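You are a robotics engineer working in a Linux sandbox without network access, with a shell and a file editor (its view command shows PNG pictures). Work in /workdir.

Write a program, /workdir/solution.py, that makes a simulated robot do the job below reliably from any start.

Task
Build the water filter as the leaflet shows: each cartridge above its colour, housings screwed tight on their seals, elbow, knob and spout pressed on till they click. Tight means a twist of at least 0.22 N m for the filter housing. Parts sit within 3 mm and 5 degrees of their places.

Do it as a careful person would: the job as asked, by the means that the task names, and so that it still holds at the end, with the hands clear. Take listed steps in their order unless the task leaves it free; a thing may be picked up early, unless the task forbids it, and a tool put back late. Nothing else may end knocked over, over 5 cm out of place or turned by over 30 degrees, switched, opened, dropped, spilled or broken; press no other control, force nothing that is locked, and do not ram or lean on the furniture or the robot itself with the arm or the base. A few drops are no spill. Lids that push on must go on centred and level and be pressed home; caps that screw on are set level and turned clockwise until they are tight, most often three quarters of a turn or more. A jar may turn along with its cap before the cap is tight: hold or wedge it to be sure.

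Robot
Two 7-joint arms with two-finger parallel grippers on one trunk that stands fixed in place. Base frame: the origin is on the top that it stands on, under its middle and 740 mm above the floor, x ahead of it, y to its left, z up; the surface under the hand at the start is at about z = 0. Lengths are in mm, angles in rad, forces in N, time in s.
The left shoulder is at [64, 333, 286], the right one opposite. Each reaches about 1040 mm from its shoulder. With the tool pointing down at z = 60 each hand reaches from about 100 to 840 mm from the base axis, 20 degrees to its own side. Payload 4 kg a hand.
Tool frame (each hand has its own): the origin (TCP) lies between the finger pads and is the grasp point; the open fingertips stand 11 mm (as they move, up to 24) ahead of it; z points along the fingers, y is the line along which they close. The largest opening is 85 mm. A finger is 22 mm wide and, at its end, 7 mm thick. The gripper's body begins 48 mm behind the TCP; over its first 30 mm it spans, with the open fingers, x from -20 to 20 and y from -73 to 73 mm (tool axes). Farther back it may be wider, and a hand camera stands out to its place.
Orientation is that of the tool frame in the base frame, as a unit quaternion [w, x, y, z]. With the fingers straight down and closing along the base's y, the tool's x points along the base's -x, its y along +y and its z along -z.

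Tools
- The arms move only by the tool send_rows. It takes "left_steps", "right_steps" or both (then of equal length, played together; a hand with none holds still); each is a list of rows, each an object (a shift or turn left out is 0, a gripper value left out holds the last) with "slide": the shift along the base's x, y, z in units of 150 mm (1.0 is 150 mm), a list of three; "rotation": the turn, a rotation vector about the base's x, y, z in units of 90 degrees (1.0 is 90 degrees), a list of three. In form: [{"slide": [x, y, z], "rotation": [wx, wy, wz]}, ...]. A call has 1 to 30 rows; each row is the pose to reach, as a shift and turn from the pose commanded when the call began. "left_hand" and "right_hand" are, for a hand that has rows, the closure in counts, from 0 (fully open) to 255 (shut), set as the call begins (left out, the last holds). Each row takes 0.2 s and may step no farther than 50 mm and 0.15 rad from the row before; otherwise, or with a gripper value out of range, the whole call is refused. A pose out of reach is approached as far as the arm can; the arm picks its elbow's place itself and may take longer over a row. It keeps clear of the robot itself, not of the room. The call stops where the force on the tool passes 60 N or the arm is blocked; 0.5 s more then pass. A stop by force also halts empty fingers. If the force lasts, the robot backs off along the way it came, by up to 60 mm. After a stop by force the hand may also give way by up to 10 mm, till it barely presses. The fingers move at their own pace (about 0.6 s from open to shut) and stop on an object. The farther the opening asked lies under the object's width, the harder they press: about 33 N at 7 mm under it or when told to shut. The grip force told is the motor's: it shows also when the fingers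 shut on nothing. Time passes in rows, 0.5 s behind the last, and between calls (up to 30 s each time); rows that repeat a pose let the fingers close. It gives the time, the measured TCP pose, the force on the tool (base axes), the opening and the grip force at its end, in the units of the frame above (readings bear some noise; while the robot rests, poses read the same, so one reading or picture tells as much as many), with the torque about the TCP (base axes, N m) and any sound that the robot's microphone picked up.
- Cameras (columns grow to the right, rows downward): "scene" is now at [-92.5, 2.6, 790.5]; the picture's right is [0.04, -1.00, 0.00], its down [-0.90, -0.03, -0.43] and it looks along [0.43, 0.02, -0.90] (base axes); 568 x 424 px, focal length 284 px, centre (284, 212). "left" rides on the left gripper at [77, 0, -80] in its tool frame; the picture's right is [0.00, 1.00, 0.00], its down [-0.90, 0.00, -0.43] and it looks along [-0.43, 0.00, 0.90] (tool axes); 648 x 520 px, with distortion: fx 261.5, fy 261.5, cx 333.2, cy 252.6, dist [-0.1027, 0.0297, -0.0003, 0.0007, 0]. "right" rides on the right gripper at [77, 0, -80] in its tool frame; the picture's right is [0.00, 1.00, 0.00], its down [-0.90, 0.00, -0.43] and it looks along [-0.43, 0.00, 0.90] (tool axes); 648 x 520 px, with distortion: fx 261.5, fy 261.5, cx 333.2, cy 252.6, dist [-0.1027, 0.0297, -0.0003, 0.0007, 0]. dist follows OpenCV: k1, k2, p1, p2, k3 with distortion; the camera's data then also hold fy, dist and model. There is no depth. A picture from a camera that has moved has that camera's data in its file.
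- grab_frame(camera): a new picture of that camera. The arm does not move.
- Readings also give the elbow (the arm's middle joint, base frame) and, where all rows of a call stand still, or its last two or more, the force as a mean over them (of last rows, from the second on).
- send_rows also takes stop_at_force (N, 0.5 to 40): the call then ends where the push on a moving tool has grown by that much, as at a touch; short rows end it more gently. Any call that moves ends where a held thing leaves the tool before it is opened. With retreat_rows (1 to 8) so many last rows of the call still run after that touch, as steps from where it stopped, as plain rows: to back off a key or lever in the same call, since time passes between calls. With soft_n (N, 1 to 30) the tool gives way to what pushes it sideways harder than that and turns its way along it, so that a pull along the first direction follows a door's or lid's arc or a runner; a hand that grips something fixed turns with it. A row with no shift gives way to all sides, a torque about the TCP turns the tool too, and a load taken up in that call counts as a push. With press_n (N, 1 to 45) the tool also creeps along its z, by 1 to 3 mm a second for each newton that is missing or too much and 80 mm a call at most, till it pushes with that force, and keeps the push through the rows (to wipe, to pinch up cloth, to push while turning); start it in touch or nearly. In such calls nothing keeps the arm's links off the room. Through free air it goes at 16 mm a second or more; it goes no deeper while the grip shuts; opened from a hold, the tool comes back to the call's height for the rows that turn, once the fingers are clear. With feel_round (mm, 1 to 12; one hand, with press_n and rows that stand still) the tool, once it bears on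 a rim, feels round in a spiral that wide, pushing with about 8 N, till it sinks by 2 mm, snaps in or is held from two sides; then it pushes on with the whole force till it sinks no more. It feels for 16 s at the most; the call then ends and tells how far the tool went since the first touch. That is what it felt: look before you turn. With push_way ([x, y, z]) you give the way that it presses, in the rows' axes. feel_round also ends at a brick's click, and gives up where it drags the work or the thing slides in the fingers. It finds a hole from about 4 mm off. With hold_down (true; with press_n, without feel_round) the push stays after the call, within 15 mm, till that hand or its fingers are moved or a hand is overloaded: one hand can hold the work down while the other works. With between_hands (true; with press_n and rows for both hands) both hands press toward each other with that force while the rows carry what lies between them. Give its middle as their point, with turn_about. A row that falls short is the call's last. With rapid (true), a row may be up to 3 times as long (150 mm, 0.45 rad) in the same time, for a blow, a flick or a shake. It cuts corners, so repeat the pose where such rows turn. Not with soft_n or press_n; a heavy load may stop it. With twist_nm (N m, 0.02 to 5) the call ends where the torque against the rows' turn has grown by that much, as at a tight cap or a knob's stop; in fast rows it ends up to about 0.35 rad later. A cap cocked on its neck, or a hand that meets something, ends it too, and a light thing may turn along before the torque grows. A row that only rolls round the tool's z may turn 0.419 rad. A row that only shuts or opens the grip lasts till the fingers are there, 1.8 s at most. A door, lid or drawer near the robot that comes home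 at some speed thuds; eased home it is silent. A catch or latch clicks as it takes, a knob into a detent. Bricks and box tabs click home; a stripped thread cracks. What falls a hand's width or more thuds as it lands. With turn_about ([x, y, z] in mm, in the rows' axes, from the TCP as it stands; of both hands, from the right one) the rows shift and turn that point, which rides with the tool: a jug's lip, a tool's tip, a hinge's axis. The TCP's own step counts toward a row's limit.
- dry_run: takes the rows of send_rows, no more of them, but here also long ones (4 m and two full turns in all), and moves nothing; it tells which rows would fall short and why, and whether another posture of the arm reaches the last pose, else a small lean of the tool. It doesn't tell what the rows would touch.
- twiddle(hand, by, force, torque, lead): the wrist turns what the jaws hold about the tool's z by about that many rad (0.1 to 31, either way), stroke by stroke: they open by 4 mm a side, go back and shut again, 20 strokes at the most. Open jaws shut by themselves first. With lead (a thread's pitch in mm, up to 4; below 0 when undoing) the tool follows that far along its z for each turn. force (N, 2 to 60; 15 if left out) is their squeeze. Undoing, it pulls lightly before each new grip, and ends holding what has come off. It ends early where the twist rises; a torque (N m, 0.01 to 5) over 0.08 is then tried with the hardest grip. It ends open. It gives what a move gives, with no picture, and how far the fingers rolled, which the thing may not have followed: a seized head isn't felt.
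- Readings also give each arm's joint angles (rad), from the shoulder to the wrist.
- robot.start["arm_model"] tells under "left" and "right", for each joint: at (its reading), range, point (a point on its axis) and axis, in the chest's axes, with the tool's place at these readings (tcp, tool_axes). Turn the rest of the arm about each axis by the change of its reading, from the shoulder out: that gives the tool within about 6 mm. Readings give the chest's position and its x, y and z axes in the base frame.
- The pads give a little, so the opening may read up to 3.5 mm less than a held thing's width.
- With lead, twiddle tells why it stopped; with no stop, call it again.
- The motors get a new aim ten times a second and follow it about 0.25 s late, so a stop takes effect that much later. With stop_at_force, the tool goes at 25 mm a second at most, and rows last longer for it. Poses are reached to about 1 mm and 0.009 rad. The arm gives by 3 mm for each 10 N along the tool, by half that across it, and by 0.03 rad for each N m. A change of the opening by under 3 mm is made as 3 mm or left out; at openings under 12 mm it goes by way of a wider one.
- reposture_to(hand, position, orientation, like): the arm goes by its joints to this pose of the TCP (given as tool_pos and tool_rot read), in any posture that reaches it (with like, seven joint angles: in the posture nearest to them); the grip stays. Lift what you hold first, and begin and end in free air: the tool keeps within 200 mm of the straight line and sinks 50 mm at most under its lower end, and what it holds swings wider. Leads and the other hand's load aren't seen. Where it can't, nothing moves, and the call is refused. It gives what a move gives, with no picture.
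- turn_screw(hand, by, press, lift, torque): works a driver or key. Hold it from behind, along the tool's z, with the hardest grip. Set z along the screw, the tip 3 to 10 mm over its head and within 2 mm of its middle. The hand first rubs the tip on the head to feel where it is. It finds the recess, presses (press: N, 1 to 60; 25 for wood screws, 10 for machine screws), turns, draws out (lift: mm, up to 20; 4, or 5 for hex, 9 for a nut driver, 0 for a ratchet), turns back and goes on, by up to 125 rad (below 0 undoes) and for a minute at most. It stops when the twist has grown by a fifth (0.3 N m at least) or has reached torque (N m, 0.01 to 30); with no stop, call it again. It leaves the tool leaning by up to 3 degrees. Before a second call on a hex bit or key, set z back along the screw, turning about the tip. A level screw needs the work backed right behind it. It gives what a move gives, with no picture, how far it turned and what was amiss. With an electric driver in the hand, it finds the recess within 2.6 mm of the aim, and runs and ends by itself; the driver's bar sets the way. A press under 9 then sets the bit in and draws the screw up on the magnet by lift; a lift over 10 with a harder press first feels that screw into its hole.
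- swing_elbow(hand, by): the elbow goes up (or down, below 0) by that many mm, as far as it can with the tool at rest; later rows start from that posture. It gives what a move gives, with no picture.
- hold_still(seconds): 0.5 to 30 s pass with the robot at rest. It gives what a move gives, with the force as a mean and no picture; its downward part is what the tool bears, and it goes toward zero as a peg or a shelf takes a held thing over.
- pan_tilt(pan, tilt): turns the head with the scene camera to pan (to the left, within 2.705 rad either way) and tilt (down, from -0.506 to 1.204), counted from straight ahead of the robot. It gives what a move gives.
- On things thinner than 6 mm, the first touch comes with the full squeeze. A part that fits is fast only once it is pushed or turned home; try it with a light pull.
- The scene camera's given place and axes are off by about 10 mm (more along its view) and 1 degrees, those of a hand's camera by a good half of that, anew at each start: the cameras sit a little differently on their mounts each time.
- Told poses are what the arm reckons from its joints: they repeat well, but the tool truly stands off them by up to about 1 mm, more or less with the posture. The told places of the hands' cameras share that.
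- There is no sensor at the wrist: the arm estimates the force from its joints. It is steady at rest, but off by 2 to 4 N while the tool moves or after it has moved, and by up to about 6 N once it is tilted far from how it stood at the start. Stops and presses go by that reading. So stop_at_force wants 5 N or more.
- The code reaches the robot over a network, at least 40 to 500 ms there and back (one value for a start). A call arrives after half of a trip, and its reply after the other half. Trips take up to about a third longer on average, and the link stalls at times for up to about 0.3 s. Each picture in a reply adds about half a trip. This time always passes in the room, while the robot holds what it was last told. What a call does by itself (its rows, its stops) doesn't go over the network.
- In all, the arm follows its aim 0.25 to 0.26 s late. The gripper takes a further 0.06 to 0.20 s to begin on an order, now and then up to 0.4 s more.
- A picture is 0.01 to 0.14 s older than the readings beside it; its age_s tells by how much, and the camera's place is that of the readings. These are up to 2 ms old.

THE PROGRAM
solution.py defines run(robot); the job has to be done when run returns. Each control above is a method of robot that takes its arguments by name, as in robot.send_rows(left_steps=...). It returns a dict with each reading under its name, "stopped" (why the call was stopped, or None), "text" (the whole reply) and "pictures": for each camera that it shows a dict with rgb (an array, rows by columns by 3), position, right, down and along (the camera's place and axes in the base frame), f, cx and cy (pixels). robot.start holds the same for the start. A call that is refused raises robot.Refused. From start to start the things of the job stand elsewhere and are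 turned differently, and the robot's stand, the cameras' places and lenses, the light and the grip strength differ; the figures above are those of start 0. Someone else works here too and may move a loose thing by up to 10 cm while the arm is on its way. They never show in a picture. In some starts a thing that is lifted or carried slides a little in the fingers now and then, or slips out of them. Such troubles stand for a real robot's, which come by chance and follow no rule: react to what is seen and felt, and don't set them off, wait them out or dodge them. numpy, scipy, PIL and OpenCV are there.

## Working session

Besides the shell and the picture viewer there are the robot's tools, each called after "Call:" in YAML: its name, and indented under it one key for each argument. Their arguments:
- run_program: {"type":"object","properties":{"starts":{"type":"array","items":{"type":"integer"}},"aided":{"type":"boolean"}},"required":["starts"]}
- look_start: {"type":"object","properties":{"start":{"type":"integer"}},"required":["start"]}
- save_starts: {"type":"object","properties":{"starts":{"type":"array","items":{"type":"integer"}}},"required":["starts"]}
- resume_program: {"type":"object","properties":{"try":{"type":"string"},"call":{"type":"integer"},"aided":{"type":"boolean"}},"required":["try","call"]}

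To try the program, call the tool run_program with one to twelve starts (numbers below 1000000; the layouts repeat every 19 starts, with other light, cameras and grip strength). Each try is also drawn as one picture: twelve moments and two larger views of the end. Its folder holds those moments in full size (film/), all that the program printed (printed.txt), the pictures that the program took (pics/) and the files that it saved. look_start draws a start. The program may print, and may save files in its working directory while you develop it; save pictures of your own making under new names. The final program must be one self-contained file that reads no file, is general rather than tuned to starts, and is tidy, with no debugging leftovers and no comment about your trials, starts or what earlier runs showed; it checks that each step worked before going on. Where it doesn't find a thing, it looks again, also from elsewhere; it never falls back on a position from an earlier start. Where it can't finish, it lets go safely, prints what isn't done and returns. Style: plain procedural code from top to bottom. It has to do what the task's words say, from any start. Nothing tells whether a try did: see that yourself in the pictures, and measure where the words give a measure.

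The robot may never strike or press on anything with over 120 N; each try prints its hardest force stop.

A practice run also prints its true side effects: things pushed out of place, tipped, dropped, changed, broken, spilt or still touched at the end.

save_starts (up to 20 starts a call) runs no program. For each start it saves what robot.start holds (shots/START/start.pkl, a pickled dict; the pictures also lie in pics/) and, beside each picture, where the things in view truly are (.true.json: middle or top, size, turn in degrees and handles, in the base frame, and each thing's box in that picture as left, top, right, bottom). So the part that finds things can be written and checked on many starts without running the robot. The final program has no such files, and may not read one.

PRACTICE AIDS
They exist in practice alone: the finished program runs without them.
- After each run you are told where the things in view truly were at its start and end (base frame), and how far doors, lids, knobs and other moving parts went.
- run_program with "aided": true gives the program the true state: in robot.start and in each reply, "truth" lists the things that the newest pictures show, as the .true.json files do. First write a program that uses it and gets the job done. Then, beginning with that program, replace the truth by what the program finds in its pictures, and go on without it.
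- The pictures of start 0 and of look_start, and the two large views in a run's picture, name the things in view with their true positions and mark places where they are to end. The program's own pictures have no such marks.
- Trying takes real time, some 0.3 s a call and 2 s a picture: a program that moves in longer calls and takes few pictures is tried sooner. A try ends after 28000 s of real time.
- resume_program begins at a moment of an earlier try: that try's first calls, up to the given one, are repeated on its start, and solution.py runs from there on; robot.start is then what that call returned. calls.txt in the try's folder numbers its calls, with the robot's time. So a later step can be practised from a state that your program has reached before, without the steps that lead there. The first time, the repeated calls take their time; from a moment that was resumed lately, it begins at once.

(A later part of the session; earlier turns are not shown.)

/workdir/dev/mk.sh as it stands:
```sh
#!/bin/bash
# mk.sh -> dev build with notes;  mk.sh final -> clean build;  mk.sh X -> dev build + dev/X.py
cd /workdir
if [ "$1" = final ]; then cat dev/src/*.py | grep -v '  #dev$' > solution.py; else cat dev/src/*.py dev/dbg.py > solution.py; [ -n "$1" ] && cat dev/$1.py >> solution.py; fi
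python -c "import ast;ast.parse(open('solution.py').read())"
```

```bash
cd /workdir; grep -v guess runs/061_start104/dbg.txt | cut -c1-200 | tail -70; cd dev; ./mk.sh final; awk 'length>120' ../solution.py | head; wc ../solution.py
```

```text
   0 p000 1286.2 move right (1, 45, 180, 0)
   7 p007 1297.9 confirm knob 0.87 at 427.7,-153.5,11.5 tilt 0.0 yaw 3.3 | err -0.3,0.5,-0.5 true tilt 0 yaw 20.0
   9 p009 1299.8 confirm knob 0.77 at 427.6,-153.1,11.5 tilt 0.0 yaw 1.8 | err -0.4,0.9,-0.5 true tilt 0 yaw 20.0
  11 p009 1303.0   send_rows right {'right_hand': 255} p [434.5, -164.2, 27.2] F [-1.5, 1.2, 0.6] w 26.9   
  12 p012 1303.0 confirm knob 0.61 at 427.3,-152.5,11.5 tilt 0.3 yaw 1.5 | err -0.7,0.5,-0.5 true tilt 0 yaw 20.0
  12 p012 1303.0 looks knob 0.00 at 427.3,-152.7,9.1 tilt 0.3 yaw 1.5 | err -0.7,0.3,-2.9 true tilt 0 yaw 20.0
  14 p014 1305.4 held 1 prior knob 1.00 at 427.6,-152.7,62.1 tilt 0.4 yaw 1.6 | err -0.4,1.3,0.1 true tilt 0 yaw 20.0
  23 p023 1319.8 held 1 prior knob 0.89 at 249.5,-174.2,49.3 tilt 89.9 yaw -90.0 | err -1.5,-0.2,0.3 true tilt 90 yaw -90.0
  26 p026 1322.3 held 1 prior knob 0.86 at 250.0,-173.5,20.9 tilt 90.0 yaw -90.4 | err -1.0,0.5,-0.1 true tilt 90 yaw -90.0
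  32 p032 1328.4 confirm knob 0.68 at 250.1,-176.3,13.8 tilt 90.0 yaw -92.9 | err -0.9,-0.3,-0.2 true tilt 90 yaw -90.0
  59 p059 1366.3 confirm filter base 0.82 at 362.4,61.1,25.0 tilt 0.0 yaw 0.4 | err -1.6,0.1,0.0 true tilt 0 yaw -90.0
  59 p059 1366.3 confirm seal board 0.87 at 253.4,78.0,12.0 tilt 0.0 yaw -1.0 | err -1.6,-1.0,0.0 true tilt 0 yaw -91.0
  59 p059 1366.3 confirm spout 0.61 at 109.8,-148.3,8.6 tilt 93.9 yaw 129.6 | err -2.2,-1.3,-0.4 true tilt 94 yaw 48.0
  59 p059 1366.3 taken 1.63 False knob 0.00 at 251.0,-177.1,13.8 tilt 90.0 yaw 90.4 | err -0.0,-1.1,-0.2 true tilt 90 yaw -90.0
  59 p059 1366.3 refound knob 0.00 at 251.0,-177.1,13.8 tilt 90.0 yaw 90.4 | err -0.0,-1.1,-0.2 true tilt 90 yaw -90.0
  59 p059 1366.3 move left (3, 135, 180, 0)
  81 p081 1405.8 confirm knob 0.90 at 249.8,-176.3,13.8 tilt 90.0 yaw 90.2 | err -1.2,-0.3,-0.2 true tilt 90 yaw -90.0
  83 p083 1408.4 confirm knob 0.81 at 249.9,-176.3,13.8 tilt 90.0 yaw 90.8 | err -1.1,-0.3,-0.2 true tilt 90 yaw -90.0
  85 p083 1412.3   send_rows left {'left_hand': 255} p [234.6, -176.3, 25.8] F [2.1, 3.6, 0.5] w 26.9   
  86 p086 1412.3 confirm knob 0.87 at 250.1,-176.1,12.5 tilt 90.5 yaw 90.3 | err -0.9,-0.1,-1.5 true tilt 90 yaw -90.0
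  86 p086 1412.3 looks knob 0.00 at 250.2,-176.1,12.1 tilt 90.4 yaw 90.3 | err -0.8,-0.1,-1.9 true tilt 90 yaw -90.0
  88 p088 1414.6 held 1 prior knob 1.00 at 249.7,-176.5,62.7 tilt 90.4 yaw 90.4 | err -1.3,-0.5,-1.3 true tilt 90 yaw -90.0
  98 p098 1431.7 held 1 prior knob 1.00 at 369.7,-189.2,47.1 tilt 179.8 yaw -105.2 | err -0.3,-0.2,0.1 true tilt 179 yaw 74.0
 101 p101 1434.5 held 1 prior knob 1.00 at 370.0,-188.1,19.6 tilt 179.8 yaw -105.1 | err 0.0,-0.1,-0.4 true tilt 180 yaw 75.0
 107 p107 1440.8 confirm knob 0.96 at 368.2,-188.5,11.5 tilt 180.0 yaw -111.5 | err -1.8,0.5,-0.5 true tilt 180 yaw 75.0
 142 p142 1491.6 confirm filter base 0.86 at 361.6,60.7,25.0 tilt 0.0 yaw 0.6 | err -2.4,-0.3,0.0 true tilt 0 yaw -90.0
 142 p142 1491.6 confirm spout 0.69 at 112.8,-148.9,8.4 tilt 94.3 yaw 125.5 | err 0.8,-1.9,-0.6 true tilt 94 yaw 48.0
 142 p142 1491.6 taken 1.87 False knob 0.00 at 369.9,-189.5,11.5 tilt 180.0 yaw 1.9 | err -0.1,-0.5,-0.5 true tilt 180 yaw 75.0
 142 p142 1491.6 refound knob 0.00 at 369.9,-189.5,11.5 tilt 180.0 yaw 1.9 | err -0.1,-0.5,-0.5 true tilt 180 yaw 75.0
 142 p142 1491.6 move knob right (0, 0, 0, 0) open 50.0 last True cost 1.3
 148 p148 1502.4 confirm knob 0.90 at 368.2,-189.9,11.5 tilt 0.0 yaw -0.4 | err -1.8,-0.9,-0.5 true tilt 180 yaw 75.0
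 148 p148 1502.4 SETBACK the knob is not where it was
 176 p176 1537.9 confirm spout 0.67 at 113.3,-149.0,8.4 tilt 94.2 yaw 125.6 | err 1.3,-2.0,-0.6 true tilt 94 yaw 48.0
 176 p176 1537.9 taken 1.88 False knob 0.00 at 369.8,-189.5,11.5 tilt 180.0 yaw 3.9 | err -0.2,-0.5,-0.5 true tilt 180 yaw 75.0
 176 p176 1537.9 refound knob 0.00 at 369.8,-189.5,11.5 tilt 180.0 yaw 3.9 | err -0.2,-0.5,-0.5 true tilt 180 yaw 75.0
 176 p176 1537.9 move knob right (3, 135, 0, 0) open 50.0 last False cost 20.9
 186 p186 1557.5 confirm knob 0.89 at 370.0,-189.0,11.5 tilt 180.0 yaw 6.9 | err 0.0,0.0,-0.5 true tilt 180 yaw 75.0
 188 p188 1559.3 confirm knob 0.75 at 370.0,-189.0,11.5 tilt 180.0 yaw 9.6 | err 0.0,0.0,-0.5 true tilt 180 yaw 75.0
 190 p188 1562.5   send_rows right {'right_hand': 255} p [377.9, -199.1, 27.3] F [1.0, 3.5, 1.4] w 26.4   
 191 p191 1562.5 confirm knob 0.93 at 369.8,-189.2,11.6 tilt 179.7 yaw 9.6 | err -0.2,-0.2,-0.4 true tilt 180 yaw 75.0
 191 p191 1562.5 looks knob 0.00 at 369.8,-189.2,13.6 tilt 179.7 yaw 9.6 | err -0.2,-0.2,1.6 true tilt 180 yaw 75.0
 193 p193 1564.9 held 1 prior knob 0.93 at 369.9,-189.6,62.0 tilt 179.7 yaw 9.6 | err -0.1,-0.6,0.0 true tilt 180 yaw 75.0
 202 p202 1579.5 held 1 prior knob 0.93 at 250.4,-174.8,49.0 tilt 89.9 yaw -89.6 | err -0.6,0.2,1.0 true tilt 90 yaw -90.0
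 205 p205 1582.1 held 1 prior knob 0.93 at 250.2,-174.7,22.1 tilt 90.3 yaw -90.5 | err -0.8,0.3,1.1 true tilt 91 yaw -90.0
 211 p211 1588.9 confirm knob 0.96 at 251.0,-174.9,13.8 tilt 90.0 yaw -87.9 | err 0.0,-0.9,0.8 true tilt 90 yaw -90.0
 211 p211 1588.9 move knob left (1, 45, 0, 0) open 50.0 last True cost 5.2
 232 p232 1624.7 confirm knob 0.86 at 250.0,-174.2,13.6 tilt 90.0 yaw -90.2 | err -1.0,-0.2,0.6 true tilt 90 yaw -90.0
 234 p234 1626.6 confirm knob 0.81 at 249.8,-174.1,13.6 tilt 90.0 yaw -90.1 | err -1.2,-0.1,0.6 true tilt 90 yaw -90.0
 236 p234 1630.4   send_rows left {'left_hand': 255} p [233.7, -173.7, 26.8] F [1.2, 3.4, 0.4] w 26.4   
 237 p237 1630.4 confirm knob 0.97 at 249.7,-173.6,13.7 tilt 90.0 yaw -90.4 | err -1.3,0.4,0.7 true tilt 90 yaw -90.0
 237 p237 1630.4 looks knob 0.00 at 249.9,-173.6,13.0 tilt 90.1 yaw -90.4 | err -1.1,0.4,-0.0 true tilt 90 yaw -90.0
 239 p239 1632.8 held 1 prior knob 0.97 at 249.6,-173.7,64.2 tilt 90.0 yaw -90.4 | err -1.4,0.3,0.2 true tilt 90 yaw -90.0
 250 p250 1650.4 held 1 prior knob 0.97 at 338.7,-82.6,85.7 tilt 0.1 yaw 120.6 | err -1.3,0.4,0.7 true tilt 0 yaw 57.0
 250 p250 1650.4 confirm filter base 0.77 at 362.5,61.3,25.0 tilt 0.0 yaw 0.5 | err -1.5,0.3,0.0 true tilt 0 yaw -90.0
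 253 p253 1653.1 held 1 prior knob 1.00 at 339.9,-81.8,70.2 tilt 0.5 yaw 120.3 | err -2.1,0.2,0.2 true tilt 0 yaw 57.0
 253 p253 1653.1 confirm filter base 0.76 at 362.3,61.1,25.0 tilt 0.0 yaw 0.4 | err -1.7,0.1,0.0 true tilt 0 yaw -90.0
 256 p253 1658.1   send_rows left {'stop_at_force': 8} p [325.7, -82.3, 75.3] F [1.2, 4.0, -0.2] w 26.4  stopped in row 10 (left hand): the force on the tool changed by as much as was asked; the comma
 257 p253 1660.4   send_rows left {'press_n': 6} p [325.8, -82.3, 75.3] F [0.4, 5.0, 5.9] w 26.4   
 258 p253 1663.1   send_rows left {'press_n': 10, 'feel_round': 5} p [325.4, -82.1, 67.2] F [0.4, 3.0, 1.4] w 26.4  stopped in row 8 (left hand): it sank and bears again, or is held from two sides; th
 259 p253 1665.3   send_rows left {'press_n': 16} p [325.3, -82.1, 66.7] F [-1.6, 5.5, 15.1] w 26.4   
 260 p253 1667.6   send_rows left {'press_n': 22} p [325.0, -81.8, 65.5] F [-3.3, 6.8, 21.4] w 26.4 snap  
 263 p263 1670.8 confirm filter base 0.91 at 362.2,61.3,25.0 tilt 0.0 yaw 0.3 | err -0.8,0.3,0.0 true tilt 0 yaw -90.0
 263 p263 1670.8 seated knob 0.00 at 339.0,-81.9,49.5 tilt 0.0 yaw 120.3 | err -1.0,0.1,-0.5 true tilt 0 yaw 57.0
  2415  15706 119793 ../solution.py
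```

```bash
cd /workdir; cp -r dev/src dev/src_062; df -h /workdir | tail -1; du -sh runs
```

```text
/dev/vda        252G   15G   67G  19% /
13G	runs
```

Call:
run_program:
  starts: [112,113,114,115,116,117,118,119,120,121,122,123]
  aided: false

```text
start 112: the program ran to its end; ended at 1808 s after 930 calls; force stops 0; side effects: none; picture: runs/062_start112/film.png
truly, at the start (base frame, mm): housing seal middle [255.0, 376.0, 19.0], turned -96.0 degrees; sediment cartridge middle [458.0, 156.0, 40.0], turned -88.0 degrees; housing seal middle [245.0, 291.0, 19.0], turned -96.0 degrees; carbon cartridge middle [465.0, 93.0, 40.0], turned -129.0 degrees; housing seal middle [236.0, 207.0, 19.0], turned -96.0 degrees; mineral cartridge middle [432.0, 26.0, 40.0], turned 34.0 degrees; filter housing middle [413.0, 601.0, 26.0], turned 47.0 degrees; filter housing middle [111.0, 476.0, 26.0], turned 72.0 degrees; filter housing middle [433.0, 474.0, 26.0], turned -60.0 degrees; inlet elbow middle [476.0, 275.0, 8.0], turned 86.0 degrees; valve knob middle [390.0, -45.0, 12.0], turned 7.0 degrees; swivel spout middle [230.0, 119.0, 12.0], turned -48.0 degrees; tap cover middle [400.0, -135.0, 19.0], turned -90.0 degrees; knurled clamp ring middle [320.0, -140.0, 12.0], turned -90.0 degrees; filter base middle [365.0, 260.0, 25.0], turned -90.0 degrees; new tap cartridge middle [243.0, -145.0, 37.0], turned -90.0 degrees
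truly, at the end (base frame, mm): housing seal middle [365.0, 175.0, 36.0], turned -72.0 degrees; sediment cartridge middle [365.0, 344.0, 74.0], turned -57.0 degrees; carbon cartridge middle [364.0, 260.0, 74.0], turned -97.0 degrees; mineral cartridge middle [364.0, 175.0, 74.0], turned 45.0 degrees; filter housing middle [365.0, 175.0, 85.0], turned 45.0 degrees; filter housing middle [365.0, 260.0, 85.0], turned 60.0 degrees; filter housing middle [365.0, 345.0, 85.0], turned 108.0 degrees; inlet elbow middle [356.0, 403.0, 57.0], turned -91.0 degrees; valve knob middle [340.0, 117.0, 50.0], turned 122.0 degrees; swivel spout middle [366.0, 115.0, 101.0], turned -91.0 degrees
seal: the seal slipped out of the fingers

start 113: the program ran to its end; ended at 1961 s after 1223 calls; force stops 0; side effects: none; picture: runs/062_start113/film.png
truly, at the start (base frame, mm): housing seal middle [202.0, 162.0, 19.0], turned -90.0 degrees; sediment cartridge middle [99.0, -147.0, 40.0], turned 115.0 degrees; housing seal middle [201.0, 77.0, 19.0], turned -90.0 degrees; carbon cartridge middle [200.0, -160.0, 40.0], turned 154.0 degrees; housing seal middle [201.0, -8.0, 19.0], turned -90.0 degrees; mineral cartridge middle [406.0, -167.0, 40.0], turned -88.0 degrees; filter housing middle [415.0, -32.0, 26.0], turned 5.0 degrees; filter housing middle [321.0, 355.0, 26.0], turned 92.0 degrees; filter housing middle [412.0, 126.0, 26.0], turned -161.0 degrees; inlet elbow middle [110.0, 165.0, 8.0], turned -88.0 degrees; valve knob middle [395.0, -281.0, 12.0], turned -112.0 degrees; swivel spout middle [16.0, -134.0, 9.0], turned -28.0 degrees; filter leaflet middle [559.0, 10.0, 133.0], turned -90.0 degrees; filter base middle [315.0, 10.0, 25.0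], turned -90.0 degrees; tap cover middle [350.0, -385.0, 19.0], turned -90.0 degrees; seal board middle [201.0, 77.0, 12.0], turned -90.0 degrees
truly, at the end (base frame, mm): sediment cartridge middle [312.0, 95.0, 74.0], turned 149.0 degrees; carbon cartridge middle [314.0, 10.0, 74.0], turned 172.0 degrees; mineral cartridge middle [315.0, -75.0, 74.0], turned -74.0 degrees; filter housing middle [313.0, 95.0, 85.0], turned 161.0 degrees; filter housing middle [315.0, -75.0, 85.0], turned -140.0 degrees; filter housing middle [314.0, 10.0, 85.0], turned 138.0 degrees; inlet elbow middle [304.0, 153.0, 57.0], turned -90.0 degrees; valve knob middle [291.0, -133.0, 50.0], turned -27.0 degrees; swivel spout middle [317.0, -134.0, 101.0], turned -91.0 degrees

start 114: the program ran to its end; ended at 2104 s after 1058 calls; force stops 0; side effects: none; picture: runs/062_start114/film.png
truly, at the start (base frame, mm): housing seal middle [253.0, 78.0, 19.0], turned -89.0 degrees; sediment cartridge middle [411.0, -310.0, 40.0], turned 155.0 degrees; housing seal middle [254.0, -7.0, 19.0], turned -89.0 degrees; carbon cartridge middle [97.0, 16.0, 40.0], turned 74.0 degrees; housing seal middle [255.0, -92.0, 19.0], turned -89.0 degrees; mineral cartridge middle [263.0, -244.0, 40.0], turned -15.0 degrees; filter housing middle [437.0, 371.0, 26.0], turned -2.0 degrees; filter housing middle [345.0, 261.0, 26.0], turned 100.0 degrees; filter housing middle [239.0, 303.0, 26.0], turned 94.0 degrees; inlet elbow middle [169.0, -48.0, 8.0], turned 158.0 degrees; valve knob middle [473.0, -189.0, 12.0], turned 31.0 degrees; swivel spout middle [452.0, -253.0, 9.0], turned -77.0 degrees; filter base middle [365.0, 10.0, 25.0], turned -90.0 degrees;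 seal board middle [254.0, -7.0, 12.0], turned -89.0 degrees; filter leaflet middle [610.0, 123.0, 133.0], turned -87.0 degrees
truly, at the end (base frame, mm): housing seal middle [363.0, 10.0, 36.0], turned -67.0 degrees; sediment cartridge middle [363.0, 95.0, 74.0], turned 178.0 degrees; housing seal middle [363.0, 95.0, 36.0], turned -63.0 degrees; carbon cartridge middle [364.0, 10.0, 74.0], turned 19.0 degrees; housing seal middle [363.0, -75.0, 36.0], turned -54.0 degrees; mineral cartridge middle [364.0, -75.0, 74.0], turned 1.0 degrees; filter housing middle [363.0, 10.0, 85.0], turned -110.0 degrees; filter housing middle [364.0, 95.0, 85.0], turned -96.0 degrees; filter housing middle [363.0, -75.0, 85.0], turned -110.0 degrees; inlet elbow middle [355.0, 153.0, 57.0], turned -91.0 degrees; valve knob middle [339.0, -133.0, 50.0], turned 53.0 degrees; swivel spout middle [365.0, -135.0, 101.0], turned -90.0 degrees
Could not get a view: no clear way for the left arm
Could not get a view: no clear way for the left arm
Could not get a view: no clear way for the left arm
Could not get a view: no clear way for the left arm
housing: the housing is not where it was

start 115: the program ran to its end; ended at 2545 s after 1590 calls; force stops 0; side effects: none; picture: runs/062_start115/film.png
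truly, at the start (base frame, mm): housing seal middle [163.0, 5.0, 19.0], turned -94.0 degrees; sediment cartridge middle [-17.0, -194.0, 40.0], turned -36.0 degrees; housing seal middle [158.0, -80.0, 19.0], turned -94.0 degrees; carbon cartridge middle [337.0, -266.0, 40.0], turned -51.0 degrees; housing seal middle [152.0, -165.0, 19.0], turned -94.0 degrees; mineral cartridge middle [353.0, -58.0, 40.0], turned -163.0 degrees; filter housing middle [306.0, 250.0, 26.0], turned -47.0 degrees; filter housing middle [292.0, 362.0, 26.0], turned -154.0 degrees; filter housing middle [76.0, 223.0, 26.0], turned -173.0 degrees; inlet elbow middle [214.0, 365.0, 8.0], turned 141.0 degrees; valve knob middle [51.0, -238.0, 12.0], turned -154.0 degrees; swivel spout middle [353.0, 50.0, 9.0], turned -89.0 degrees; filter leaflet middle [511.0, 29.0, 133.0], turned -90.0 degrees; filter base middle [265.0, 10.0, 25.0], turned -90.0 degrees; seal board middle [158.0, -80.0, 12.0], turned -94.0 degrees; tap cover middle [300.0, -385.0, 19.0], turned -90.0 degrees
truly, at the end (base frame, mm): housing seal middle [263.0, 95.0, 36.0], turned -62.0 degrees; sediment cartridge middle [263.0, 96.0, 74.0], turned -120.0 degrees; housing seal middle [263.0, 11.0, 36.0], turned -66.0 degrees; carbon cartridge middle [264.0, 10.0, 74.0], turned 4.0 degrees; housing seal middle [264.0, -74.0, 36.0], turned -63.0 degrees; mineral cartridge middle [264.0, -74.0, 74.0], turned 30.0 degrees; filter housing middle [263.0, 95.0, 85.0], turned 119.0 degrees; filter housing middle [264.0, 10.0, 85.0], turned 171.0 degrees; filter housing middle [264.0, -75.0, 85.0], turned -171.0 degrees; inlet elbow middle [255.0, 153.0, 57.0], turned -90.0 degrees; valve knob middle [240.0, -133.0, 50.0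], turned -2.0 degrees; swivel spout middle [266.0, -134.0, 101.0], turned -91.0 degrees
white cartridge: the white cartridge slipped out of the fingers
white cartridge: the white cartridge slipped out of the fingers
black cartridge: the black cartridge slipped out of the fingers
orange cartridge: the orange cartridge slipped out of the fingers
housing: the housing is not where it was

start 116: the program ran to its end; ended at 1812 s after 1018 calls; force stops 0; side effects: none; picture: runs/062_start116/film.png
truly, at the start (base frame, mm): housing seal middle [243.0, 120.0, 19.0], turned -95.0 degrees; sediment cartridge middle [182.0, -260.0, 40.0], turned 120.0 degrees; housing seal middle [236.0, 36.0, 19.0], turned -95.0 degrees; carbon cartridge middle [411.0, -179.0, 40.0], turned -152.0 degrees; housing seal middle [228.0, -49.0, 19.0], turned -95.0 degrees; mineral cartridge middle [144.0, -105.0, 40.0], turned 95.0 degrees; filter housing middle [449.0, 365.0, 26.0], turned -116.0 degrees; filter housing middle [164.0, 424.0, 26.0], turned 143.0 degrees; filter housing middle [351.0, 315.0, 26.0], turned 87.0 degrees; inlet elbow middle [136.0, 153.0, 8.0], turned 165.0 degrees; valve knob middle [150.0, -191.0, 12.0], turned 132.0 degrees; swivel spout middle [138.0, -25.0, 9.0], turned 48.0 degrees; filter leaflet middle [564.0, 55.0, 133.0], turned -92.0 degrees; filter base middle [365.0, 60.0, 25.0], turned -90.0 degrees; seal board middle [236.0, 36.0, 12.0], turned -95.0 degrees
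truly, at the end (base frame, mm): housing seal middle [365.0, 60.0, 36.0], turned -90.0 degrees; sediment cartridge middle [364.0, 145.0, 74.0], turned 151.0 degrees; housing seal middle [364.0, 144.0, 36.0], turned -65.0 degrees; carbon cartridge middle [364.0, 60.0, 74.0], turned -122.0 degrees; housing seal middle [364.0, -25.0, 37.0], turned -99.0 degrees; mineral cartridge middle [363.0, -25.0, 74.0], turned 30.0 degrees; filter housing middle [365.0, 145.0, 85.0], turned -93.0 degrees; filter housing middle [364.0, -25.0, 85.0], turned -27.0 degrees; filter housing middle [364.0, 60.0, 85.0], turned 110.0 degrees; inlet elbow middle [356.0, 203.0, 57.0], turned -91.0 degrees; valve knob middle [340.0, -83.0, 50.0], turned 70.0 degrees; swivel spout middle [365.0, -86.0, 101.0], turned -89.0 degrees
housing: the housing is not where it was

start 117: the program ran to its end; ended at 1977 s after 1022 calls; force stops 0; side effects: none; picture: runs/062_start117/film.png
truly, at the start (base frame, mm): housing seal middle [264.0, 391.0, 19.0], turned -90.0 degrees; sediment cartridge middle [451.0, 277.0, 40.0], turned -165.0 degrees; housing seal middle [264.0, 306.0, 19.0], turned -90.0 degrees; carbon cartridge middle [180.0, 290.0, 40.0], turned 166.0 degrees; housing seal middle [265.0, 221.0, 19.0], turned -90.0 degrees; mineral cartridge middle [405.0, 102.0, 40.0], turned -176.0 degrees; filter housing middle [70.0, 552.0, 26.0], turned -115.0 degrees; filter housing middle [238.0, 627.0, 26.0], turned 101.0 degrees; filter housing middle [447.0, 635.0, 26.0], turned -72.0 degrees; inlet elbow middle [449.0, 347.0, 8.0], turned 104.0 degrees; valve knob middle [137.0, 440.0, 12.0], turned -13.0 degrees; swivel spout middle [224.0, 79.0, 9.0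], turned 47.0 degrees; tap cover middle [400.0, -35.0, 19.0], turned -90.0 degrees; knurled clamp ring middle [320.0, -40.0, 12.0], turned -90.0 degrees; new tap cartridge middle [243.0, -45.0, 37.0], turned -90.0 degrees; tap handle middle [450.0, -145.0, 13.0], turned -90.0 degrees
truly, at the end (base frame, mm): sediment cartridge middle [365.0, 445.0, 74.0], turned -154.0 degrees; housing seal middle [365.0, 359.0, 36.0], turned -92.0 degrees; carbon cartridge middle [365.0, 360.0, 74.0], turned 130.0 degrees; housing seal middle [365.0, 275.0, 36.0], turned -92.0 degrees; mineral cartridge middle [364.0, 275.0, 74.0], turned -159.0 degrees; filter housing middle [365.0, 275.0, 85.0], turned -152.0 degrees; filter housing middle [365.0, 360.0, 85.0], turned -138.0 degrees; filter housing middle [365.0, 445.0, 85.0], turned 109.0 degrees; inlet elbow middle [356.0, 503.0, 57.0], turned -90.0 degrees; valve knob middle [341.0, 217.0, 50.0], turned -175.0 degrees; swivel spout middle [366.0, 215.0, 101.0], turned -91.0 degrees
seal: the seal slipped out of the fingers

start 118: the program ran to its end; ended at 1973 s after 1168 calls; force stops 0; side effects: none; picture: runs/062_start118/film.png
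truly, at the start (base frame, mm): housing seal middle [206.0, 131.0, 19.0], turned -93.0 degrees; sediment cartridge middle [168.0, -257.0, 40.0], turned 29.0 degrees; housing seal middle [202.0, 46.0, 19.0], turned -93.0 degrees; carbon cartridge middle [465.0, 76.0, 40.0], turned -53.0 degrees; housing seal middle [198.0, -39.0, 19.0], turned -93.0 degrees; mineral cartridge middle [318.0, -172.0, 40.0], turned 124.0 degrees; filter housing middle [460.0, 175.0, 26.0], turned -85.0 degrees; filter housing middle [90.0, 200.0, 26.0], turned -68.0 degrees; filter housing middle [413.0, 300.0, 26.0], turned -93.0 degrees; inlet elbow middle [313.0, 413.0, 8.0], turned 31.0 degrees; valve knob middle [460.0, -122.0, 12.0], turned -25.0 degrees; swivel spout middle [206.0, -134.0, 12.0], turned -94.0 degrees; filter base middle [365.0, 60.0, 25.0], turned -90.0 degrees; filter leaflet middle [612.0, 78.0, 133.0], turned -89.0 degrees; seal board middle [202.0, 46.0, 12.0], turned -93.0 degrees; tap cover middle [400.0, -335.0, 19.0], turned -90.0 degrees
truly, at the end (base frame, mm): housing seal middle [364.0, 60.0, 36.0], turned -68.0 degrees; sediment cartridge middle [364.0, 146.0, 74.0], turned 46.0 degrees; housing seal middle [363.0, 145.0, 36.0], turned -28.0 degrees; carbon cartridge middle [364.0, 60.0, 74.0], turned -62.0 degrees; housing seal middle [364.0, -25.0, 36.0], turned -65.0 degrees; mineral cartridge middle [365.0, -25.0, 74.0], turned 127.0 degrees; filter housing middle [365.0, -25.0, 85.0], turned 125.0 degrees; filter housing middle [364.0, 145.0, 85.0], turned 178.0 degrees; filter housing middle [364.0, 60.0, 85.0], turned 39.0 degrees; inlet elbow middle [355.0, 203.0, 57.0], turned -90.0 degrees; valve knob middle [341.0, -83.0, 50.0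], turned -16.0 degrees; swivel spout middle [367.0, -86.0, 101.0], turned -87.0 degrees
housing: the housing is not where it was
spout: the spout was not gripped as meant

start 119: the program ran to its end; ended at 1753 s after 1097 calls; force stops 0; side effects: none; picture: runs/062_start119/film.png
truly, at the start (base frame, mm): housing seal middle [249.0, 151.0, 19.0], turned -89.0 degrees; sediment cartridge middle [136.0, 13.0, 40.0], turned 61.0 degrees; housing seal middle [251.0, 66.0, 19.0], turned -89.0 degrees; carbon cartridge middle [174.0, -157.0, 40.0], turned 36.0 degrees; housing seal middle [253.0, -19.0, 19.0], turned -89.0 degrees; mineral cartridge middle [252.0, -164.0, 40.0], turned 157.0 degrees; filter housing middle [202.0, 408.0, 26.0], turned -37.0 degrees; filter housing middle [140.0, 125.0, 26.0], turned 68.0 degrees; filter housing middle [371.0, 378.0, 26.0], turned -2.0 degrees; inlet elbow middle [461.0, 290.0, 8.0], turned -116.0 degrees; valve knob middle [160.0, -91.0, 12.0], turned 24.0 degrees; swivel spout middle [481.0, 4.0, 9.0], turned -120.0 degrees; filter base middle [365.0, 60.0, 25.0], turned -90.0 degrees; seal board middle [251.0, 66.0, 12.0], turned -89.0 degrees; filter leaflet middle [609.0, 60.0, 133.0], turned -90.0 degrees; tap cover middle [400.0, -335.0, 19.0], turned -90.0 degrees
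truly, at the end (base frame, mm): sediment cartridge middle [365.0, 145.0, 74.0], turned 113.0 degrees; housing seal middle [366.0, 145.0, 36.0], turned -25.0 degrees; carbon cartridge middle [365.0, 60.0, 74.0], turned 67.0 degrees; mineral cartridge middle [365.0, -25.0, 74.0], turned -173.0 degrees; filter housing middle [365.0, 145.0, 85.0], turned 133.0 degrees; filter housing middle [365.0, -25.0, 85.0], turned 153.0 degrees; filter housing middle [365.0, 60.0, 85.0], turned -162.0 degrees; inlet elbow middle [357.0, 203.0, 57.0], turned -91.0 degrees; valve knob middle [341.0, -83.0, 50.0], turned 51.0 degrees; swivel spout middle [367.0, -83.0, 101.0], turned -94.0 degrees
housing: the housing is not where it was

start 120: the program ran to its end; ended at 1646 s after 1009 calls; force stops 0; side effects: none; picture: runs/062_start120/film.png
truly, at the start (base frame, mm): housing seal middle [245.0, 159.0, 19.0], turned -85.0 degrees; sediment cartridge middle [466.0, 32.0, 40.0], turned -56.0 degrees; housing seal middle [253.0, 74.0, 19.0], turned -85.0 degrees; carbon cartridge middle [457.0, -37.0, 40.0], turned -64.0 degrees; housing seal middle [261.0, -10.0, 19.0], turned -85.0 degrees; mineral cartridge middle [167.0, 189.0, 40.0], turned 163.0 degrees; filter housing middle [427.0, 382.0, 26.0], turned 69.0 degrees; filter housing middle [248.0, 343.0, 26.0], turned 98.0 degrees; filter housing middle [269.0, 458.0, 26.0], turned 41.0 degrees; inlet elbow middle [465.0, 442.0, 8.0], turned -85.0 degrees; valve knob middle [402.0, -169.0, 12.0], turned -65.0 degrees; swivel spout middle [466.0, -116.0, 9.0], turned -140.0 degrees; filter base middle [365.0, 110.0, 25.0], turned -90.0 degrees; filter leaflet middle [609.0, 110.0, 133.0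], turned -90.0 degrees; seal board middle [253.0, 74.0, 12.0], turned -85.0 degrees; tap cover middle [400.0, -285.0, 19.0], turned -90.0 degrees
truly, at the end (base frame, mm): sediment cartridge middle [362.0, 196.0, 74.0], turned -32.0 degrees; carbon cartridge middle [362.0, 111.0, 74.0], turned -49.0 degrees; mineral cartridge middle [361.0, 26.0, 74.0], turned 113.0 degrees; filter housing middle [362.0, 110.0, 85.0], turned 24.0 degrees; filter housing middle [362.0, 195.0, 85.0], turned -113.0 degrees; filter housing middle [362.0, 25.0, 85.0], turned -3.0 degrees; inlet elbow middle [354.0, 253.0, 57.0], turned -90.0 degrees; valve knob middle [338.0, -33.0, 50.0], turned -70.0 degrees; swivel spout middle [364.0, -34.0, 101.0], turned -90.0 degrees

start 121: the program ran to its end; ended at 1651 s after 922 calls; force stops 0; side effects: none; picture: runs/062_start121/film.png
truly, at the start (base frame, mm): housing seal middle [259.0, 87.0, 19.0], turned -95.0 degrees; sediment cartridge middle [441.0, -222.0, 40.0], turned 141.0 degrees; housing seal middle [251.0, 3.0, 19.0], turned -95.0 degrees; carbon cartridge middle [75.0, -200.0, 40.0], turned -174.0 degrees; housing seal middle [244.0, -82.0, 19.0], turned -95.0 degrees; mineral cartridge middle [451.0, -14.0, 40.0], turned 120.0 degrees; filter housing middle [399.0, 299.0, 26.0], turned 140.0 degrees; filter housing middle [376.0, 418.0, 26.0], turned -110.0 degrees; filter housing middle [197.0, 302.0, 26.0], turned -49.0 degrees; inlet elbow middle [248.0, 192.0, 9.0], turned 52.0 degrees; valve knob middle [319.0, -245.0, 12.0], turned -57.0 degrees; swivel spout middle [160.0, 70.0, 9.0], turned 17.0 degrees; filter base middle [365.0, 60.0, 25.0], turned -90.0 degrees; seal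 board middle [251.0, 3.0, 12.0], turned -95.0 degrees; filter leaflet middle [609.0, 60.0, 133.0], turned -90.0 degrees; tap cover middle [400.0, -335.0, 19.0], turned -90.0 degrees
truly, at the end (base frame, mm): housing seal middle [363.0, 146.0, 36.0], turned -66.0 degrees; sediment cartridge middle [364.0, 145.0, 74.0], turned 161.0 degrees; housing seal middle [364.0, 60.0, 36.0], turned -63.0 degrees; carbon cartridge middle [364.0, 60.0, 74.0], turned -125.0 degrees; housing seal middle [364.0, -24.0, 36.0], turned -65.0 degrees; mineral cartridge middle [365.0, -25.0, 74.0], turned 119.0 degrees; filter housing middle [365.0, -25.0, 85.0], turned -134.0 degrees; filter housing middle [364.0, 60.0, 85.0], turned 51.0 degrees; filter housing middle [364.0, 145.0, 85.0], turned 83.0 degrees; inlet elbow middle [355.0, 203.0, 57.0], turned -88.0 degrees; valve knob middle [341.0, -83.0, 50.0], turned -86.0 degrees; swivel spout middle [367.0, -84.0, 101.0], turned -90.0 degrees

start 122: the program ran to its end; ended at 1889 s after 1050 calls; force stops 0; side effects: none; picture: runs/062_start122/film.png
truly, at the start (base frame, mm): housing seal middle [222.0, 162.0, 19.0], turned -86.0 degrees; sediment cartridge middle [395.0, -168.0, 40.0], turned -13.0 degrees; housing seal middle [228.0, 78.0, 19.0], turned -86.0 degrees; carbon cartridge middle [113.0, -53.0, 40.0], turned -97.0 degrees; housing seal middle [233.0, -7.0, 19.0], turned -86.0 degrees; mineral cartridge middle [454.0, -16.0, 40.0], turned -169.0 degrees; filter housing middle [179.0, 319.0, 26.0], turned 28.0 degrees; filter housing middle [441.0, 399.0, 26.0], turned -60.0 degrees; filter housing middle [316.0, 407.0, 26.0], turned 145.0 degrees; inlet elbow middle [341.0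, 294.0, 8.0], turned -56.0 degrees; valve knob middle [366.0, -248.0, 12.0], turned 32.0 degrees; swivel spout middle [276.0, -237.0, 9.0], turned -166.0 degrees; filter base middle [365.0, 60.0, 25.0], turned -90.0 degrees; filter leaflet middle [607.0, 84.0, 133.0], turned -87.0 degrees; seal board middle [228.0, 78.0, 12.0], turned -86.0 degrees; tap cover middle [400.0, -335.0, 19.0], turned -90.0 degrees
truly, at the end (base frame, mm): sediment cartridge middle [364.0, 146.0, 74.0], turned -54.0 degrees; carbon cartridge middle [365.0, 60.0, 74.0], turned -60.0 degrees; mineral cartridge middle [364.0, -25.0, 74.0], turned 175.0 degrees; filter housing middle [364.0, 60.0, 85.0], turned 89.0 degrees; filter housing middle [364.0, 145.0, 85.0], turned 44.0 degrees; filter housing middle [364.0, -25.0, 85.0], turned 145.0 degrees; inlet elbow middle [356.0, 203.0, 57.0], turned -90.0 degrees; valve knob middle [340.0, -83.0, 50.0], turned 64.0 degrees; swivel spout middle [366.0, -85.0, 101.0], turned -91.0 degrees
white cartridge: the white cartridge slipped out of the fingers

start 123: the program ran to its end; ended at 1915 s after 1180 calls; force stops 0; side effects: none; picture: runs/062_start123/film.png
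truly, at the start (base frame, mm): housing seal middle [256.0, 164.0, 19.0], turned -91.0 degrees; sediment cartridge middle [42.0, -188.0, 40.0], turned 129.0 degrees; housing seal middle [254.0, 79.0, 19.0], turned -91.0 degrees; carbon cartridge middle [146.0, -1.0, 40.0], turned 163.0 degrees; housing seal middle [253.0, -6.0, 19.0], turned -91.0 degrees; mineral cartridge middle [452.0, 205.0, 40.0], turned 147.0 degrees; filter housing middle [348.0, 316.0, 26.0], turned 180.0 degrees; filter housing middle [140.0, 197.0, 26.0], turned 55.0 degrees; filter housing middle [191.0, 365.0, 26.0], turned 33.0 degrees; inlet elbow middle [265.0, 433.0, 8.0], turned 150.0 degrees; valve knob middle [428.0, -153.0, 12.0], turned 20.0 degrees; swivel spout middle [112.0, -147.0, 9.0], turned 48.0 degrees; filter base middle [365.0, 60.0, 25.0], turned -90.0 degrees; filter leaflet middle [605.0, 116.0, 133.0], turned -94.0 degrees; seal board middle [254.0, 79.0, 12.0], turned -91.0 degrees
truly, at the end (base frame, mm): housing seal middle [364.0, -24.0, 36.0], turned -126.0 degrees; sediment cartridge middle [362.0, 145.0, 74.0], turned -176.0 degrees; housing seal middle [362.0, 144.0, 36.0], turned -46.0 degrees; carbon cartridge middle [364.0, 60.0, 74.0], turned -165.0 degrees; housing seal middle [364.0, 61.0, 36.0], turned -91.0 degrees; mineral cartridge middle [364.0, -25.0, 74.0], turned 123.0 degrees; filter housing middle [363.0, 145.0, 85.0], turned 170.0 degrees; filter housing middle [364.0, 60.0, 85.0], turned -47.0 degrees; filter housing middle [364.0, -25.0, 85.0], turned 113.0 degrees; inlet elbow middle [354.0, 203.0, 57.0], turned -88.0 degrees; valve knob middle [341.0, -83.0, 50.0], turned 52.0 degrees; swivel spout middle [366.0, -85.0, 101.0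], turned -90.0 degrees
seal: the seal slipped out of the fingers
housing: the housing is not where it was
```

```bash
cd /workdir; ls runs/062_start119; cat dev/tight.py; cat dev/chk.py; tail -30 runs/062_start119/calls.txt | cut -c1-260
```

```text
calls.txt
film
film.png
pics
printed.txt
solution.py
import sys,pickle,glob
import numpy as np
for d in sorted(glob.glob(f'/workdir/runs/{sys.argv[1]}_start*')):
    L=pickle.load(open(d+'/log.pkl','rb'))
    tw=[i for i,c in enumerate(L) if c['name']=='twiddle']
    groups=[]
    for i in tw:
        if groups and i-groups[-1][-1]<6: groups[-1].append(i)
        else: groups.append([i])
    s=''
    for g in groups:
        h=L[g[0]]['args']['hand']; p=np.array(L[g[0]]['out'][h+'_tool_pos'])
        def near(i):
            T=[t for t in L[i]['out'].get('truth',[]) if t['name']=='filter housing' and np.hypot(*(np.array(t['centre'])-p)[:2])<15]
            return T[0] if T else None
        a=next((near(i) for i in range(g[0],0,-1) if L[i]['name']=='grab_frame' and near(i)),None)
        b=next((near(i) for i in range(g[-1],len(L)) if L[i]['name']=='grab_frame' and near(i)),None)
        rolled=sum(abs(L[i]['out']['fingers rolled']) for i in g)
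        tq=[L[i]['out'][h+'_torque'][2] for i in range(g[-1],g[-1]+4)]
        s+=' | %s n%d rolled %.1f turned %.1f z %.1f tq %s'%(h[0],len(g),np.degrees(rolled)-720,(a['yaw']-b['yaw']+180)%360-180,b['centre'][2],np.round([tq[2]-tq[3],tq[3]],2))
    print(d[-12:],s)
import sys,pickle,glob,re,collections
import numpy as np
from types import SimpleNamespace
for d in sorted(glob.glob(f'/workdir/runs/{sys.argv[1]}_start*')):
    try: L=pickle.load(open(d+'/log.pkl','rb')); N=pickle.load(open(d+'/notes.pkl','rb'))
    except Exception as e: print(d,e); continue
    wall=N['wall']; gap=1e9; at=None; st=collections.Counter(); heard=collections.Counter(); odd=[]; maxF=0
    for i,c in enumerate(L):
        o=c['out']
        if not o: st['REFUSED '+c.get('err','')[:40]]+=1; continue
        if 'left_elbow' in o and wall-o['left_elbow'][1]<gap: gap,at=wall-o['left_elbow'][1],i
        if o.get('stopped'): st[c['name'][:7]+':'+re.sub(r'[\d.]+','#',str(o['stopped']))[:46]]+=1
        if o.get('heard'): heard[o['heard']]+=1
        t=o.get('text','')
        for w in ('leant','lean','blocked','hardest','ram','thud','crack'):
            if re.search(r'\b'+w,t): odd.append((i,w))
        for h in('left','right'):
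            if h+'_contact_force' in o: maxF=max(maxF,np.linalg.norm(o[h+'_contact_force']))
    print(d[-12:],'elbow gap %.0f @%d maxF %.0f'%(gap,at,maxF),dict(heard),odd[:6]); print('     ',dict(st))
1068 1714.5 s reposture_to
1069 1716.0 s reposture_to
1070 1716.0 s grab_frame
1071 1717.7 s reposture_to
1072 1719.3 s reposture_to
1073 1721.0 s reposture_to
1074 1722.6 s reposture_to
1075 1724.2 s reposture_to
1076 1725.8 s reposture_to
1077 1725.9 s grab_frame
1078 1727.4 s reposture_to
1079 1728.7 s reposture_to
1080 1730.0 s reposture_to
1081 1731.4 s reposture_to
1082 1732.7 s reposture_to
1083 1734.0 s reposture_to
1084 1734.1 s grab_frame
1085 1735.7 s reposture_to
1086 1737.2 s reposture_to
1087 1738.6 s reposture_to
1088 1740.0 s reposture_to
1089 1741.5 s reposture_to
1090 1742.9 s reposture_to
1091 1744.3 s reposture_to
1092 1744.4 s grab_frame
1093 1747.0 s grab_frame
1094 1748.8 s reposture_to
1095 1750.2 s reposture_to
1096 1752.2 s reposture_to
1097 1753.4 s reposture_to
```

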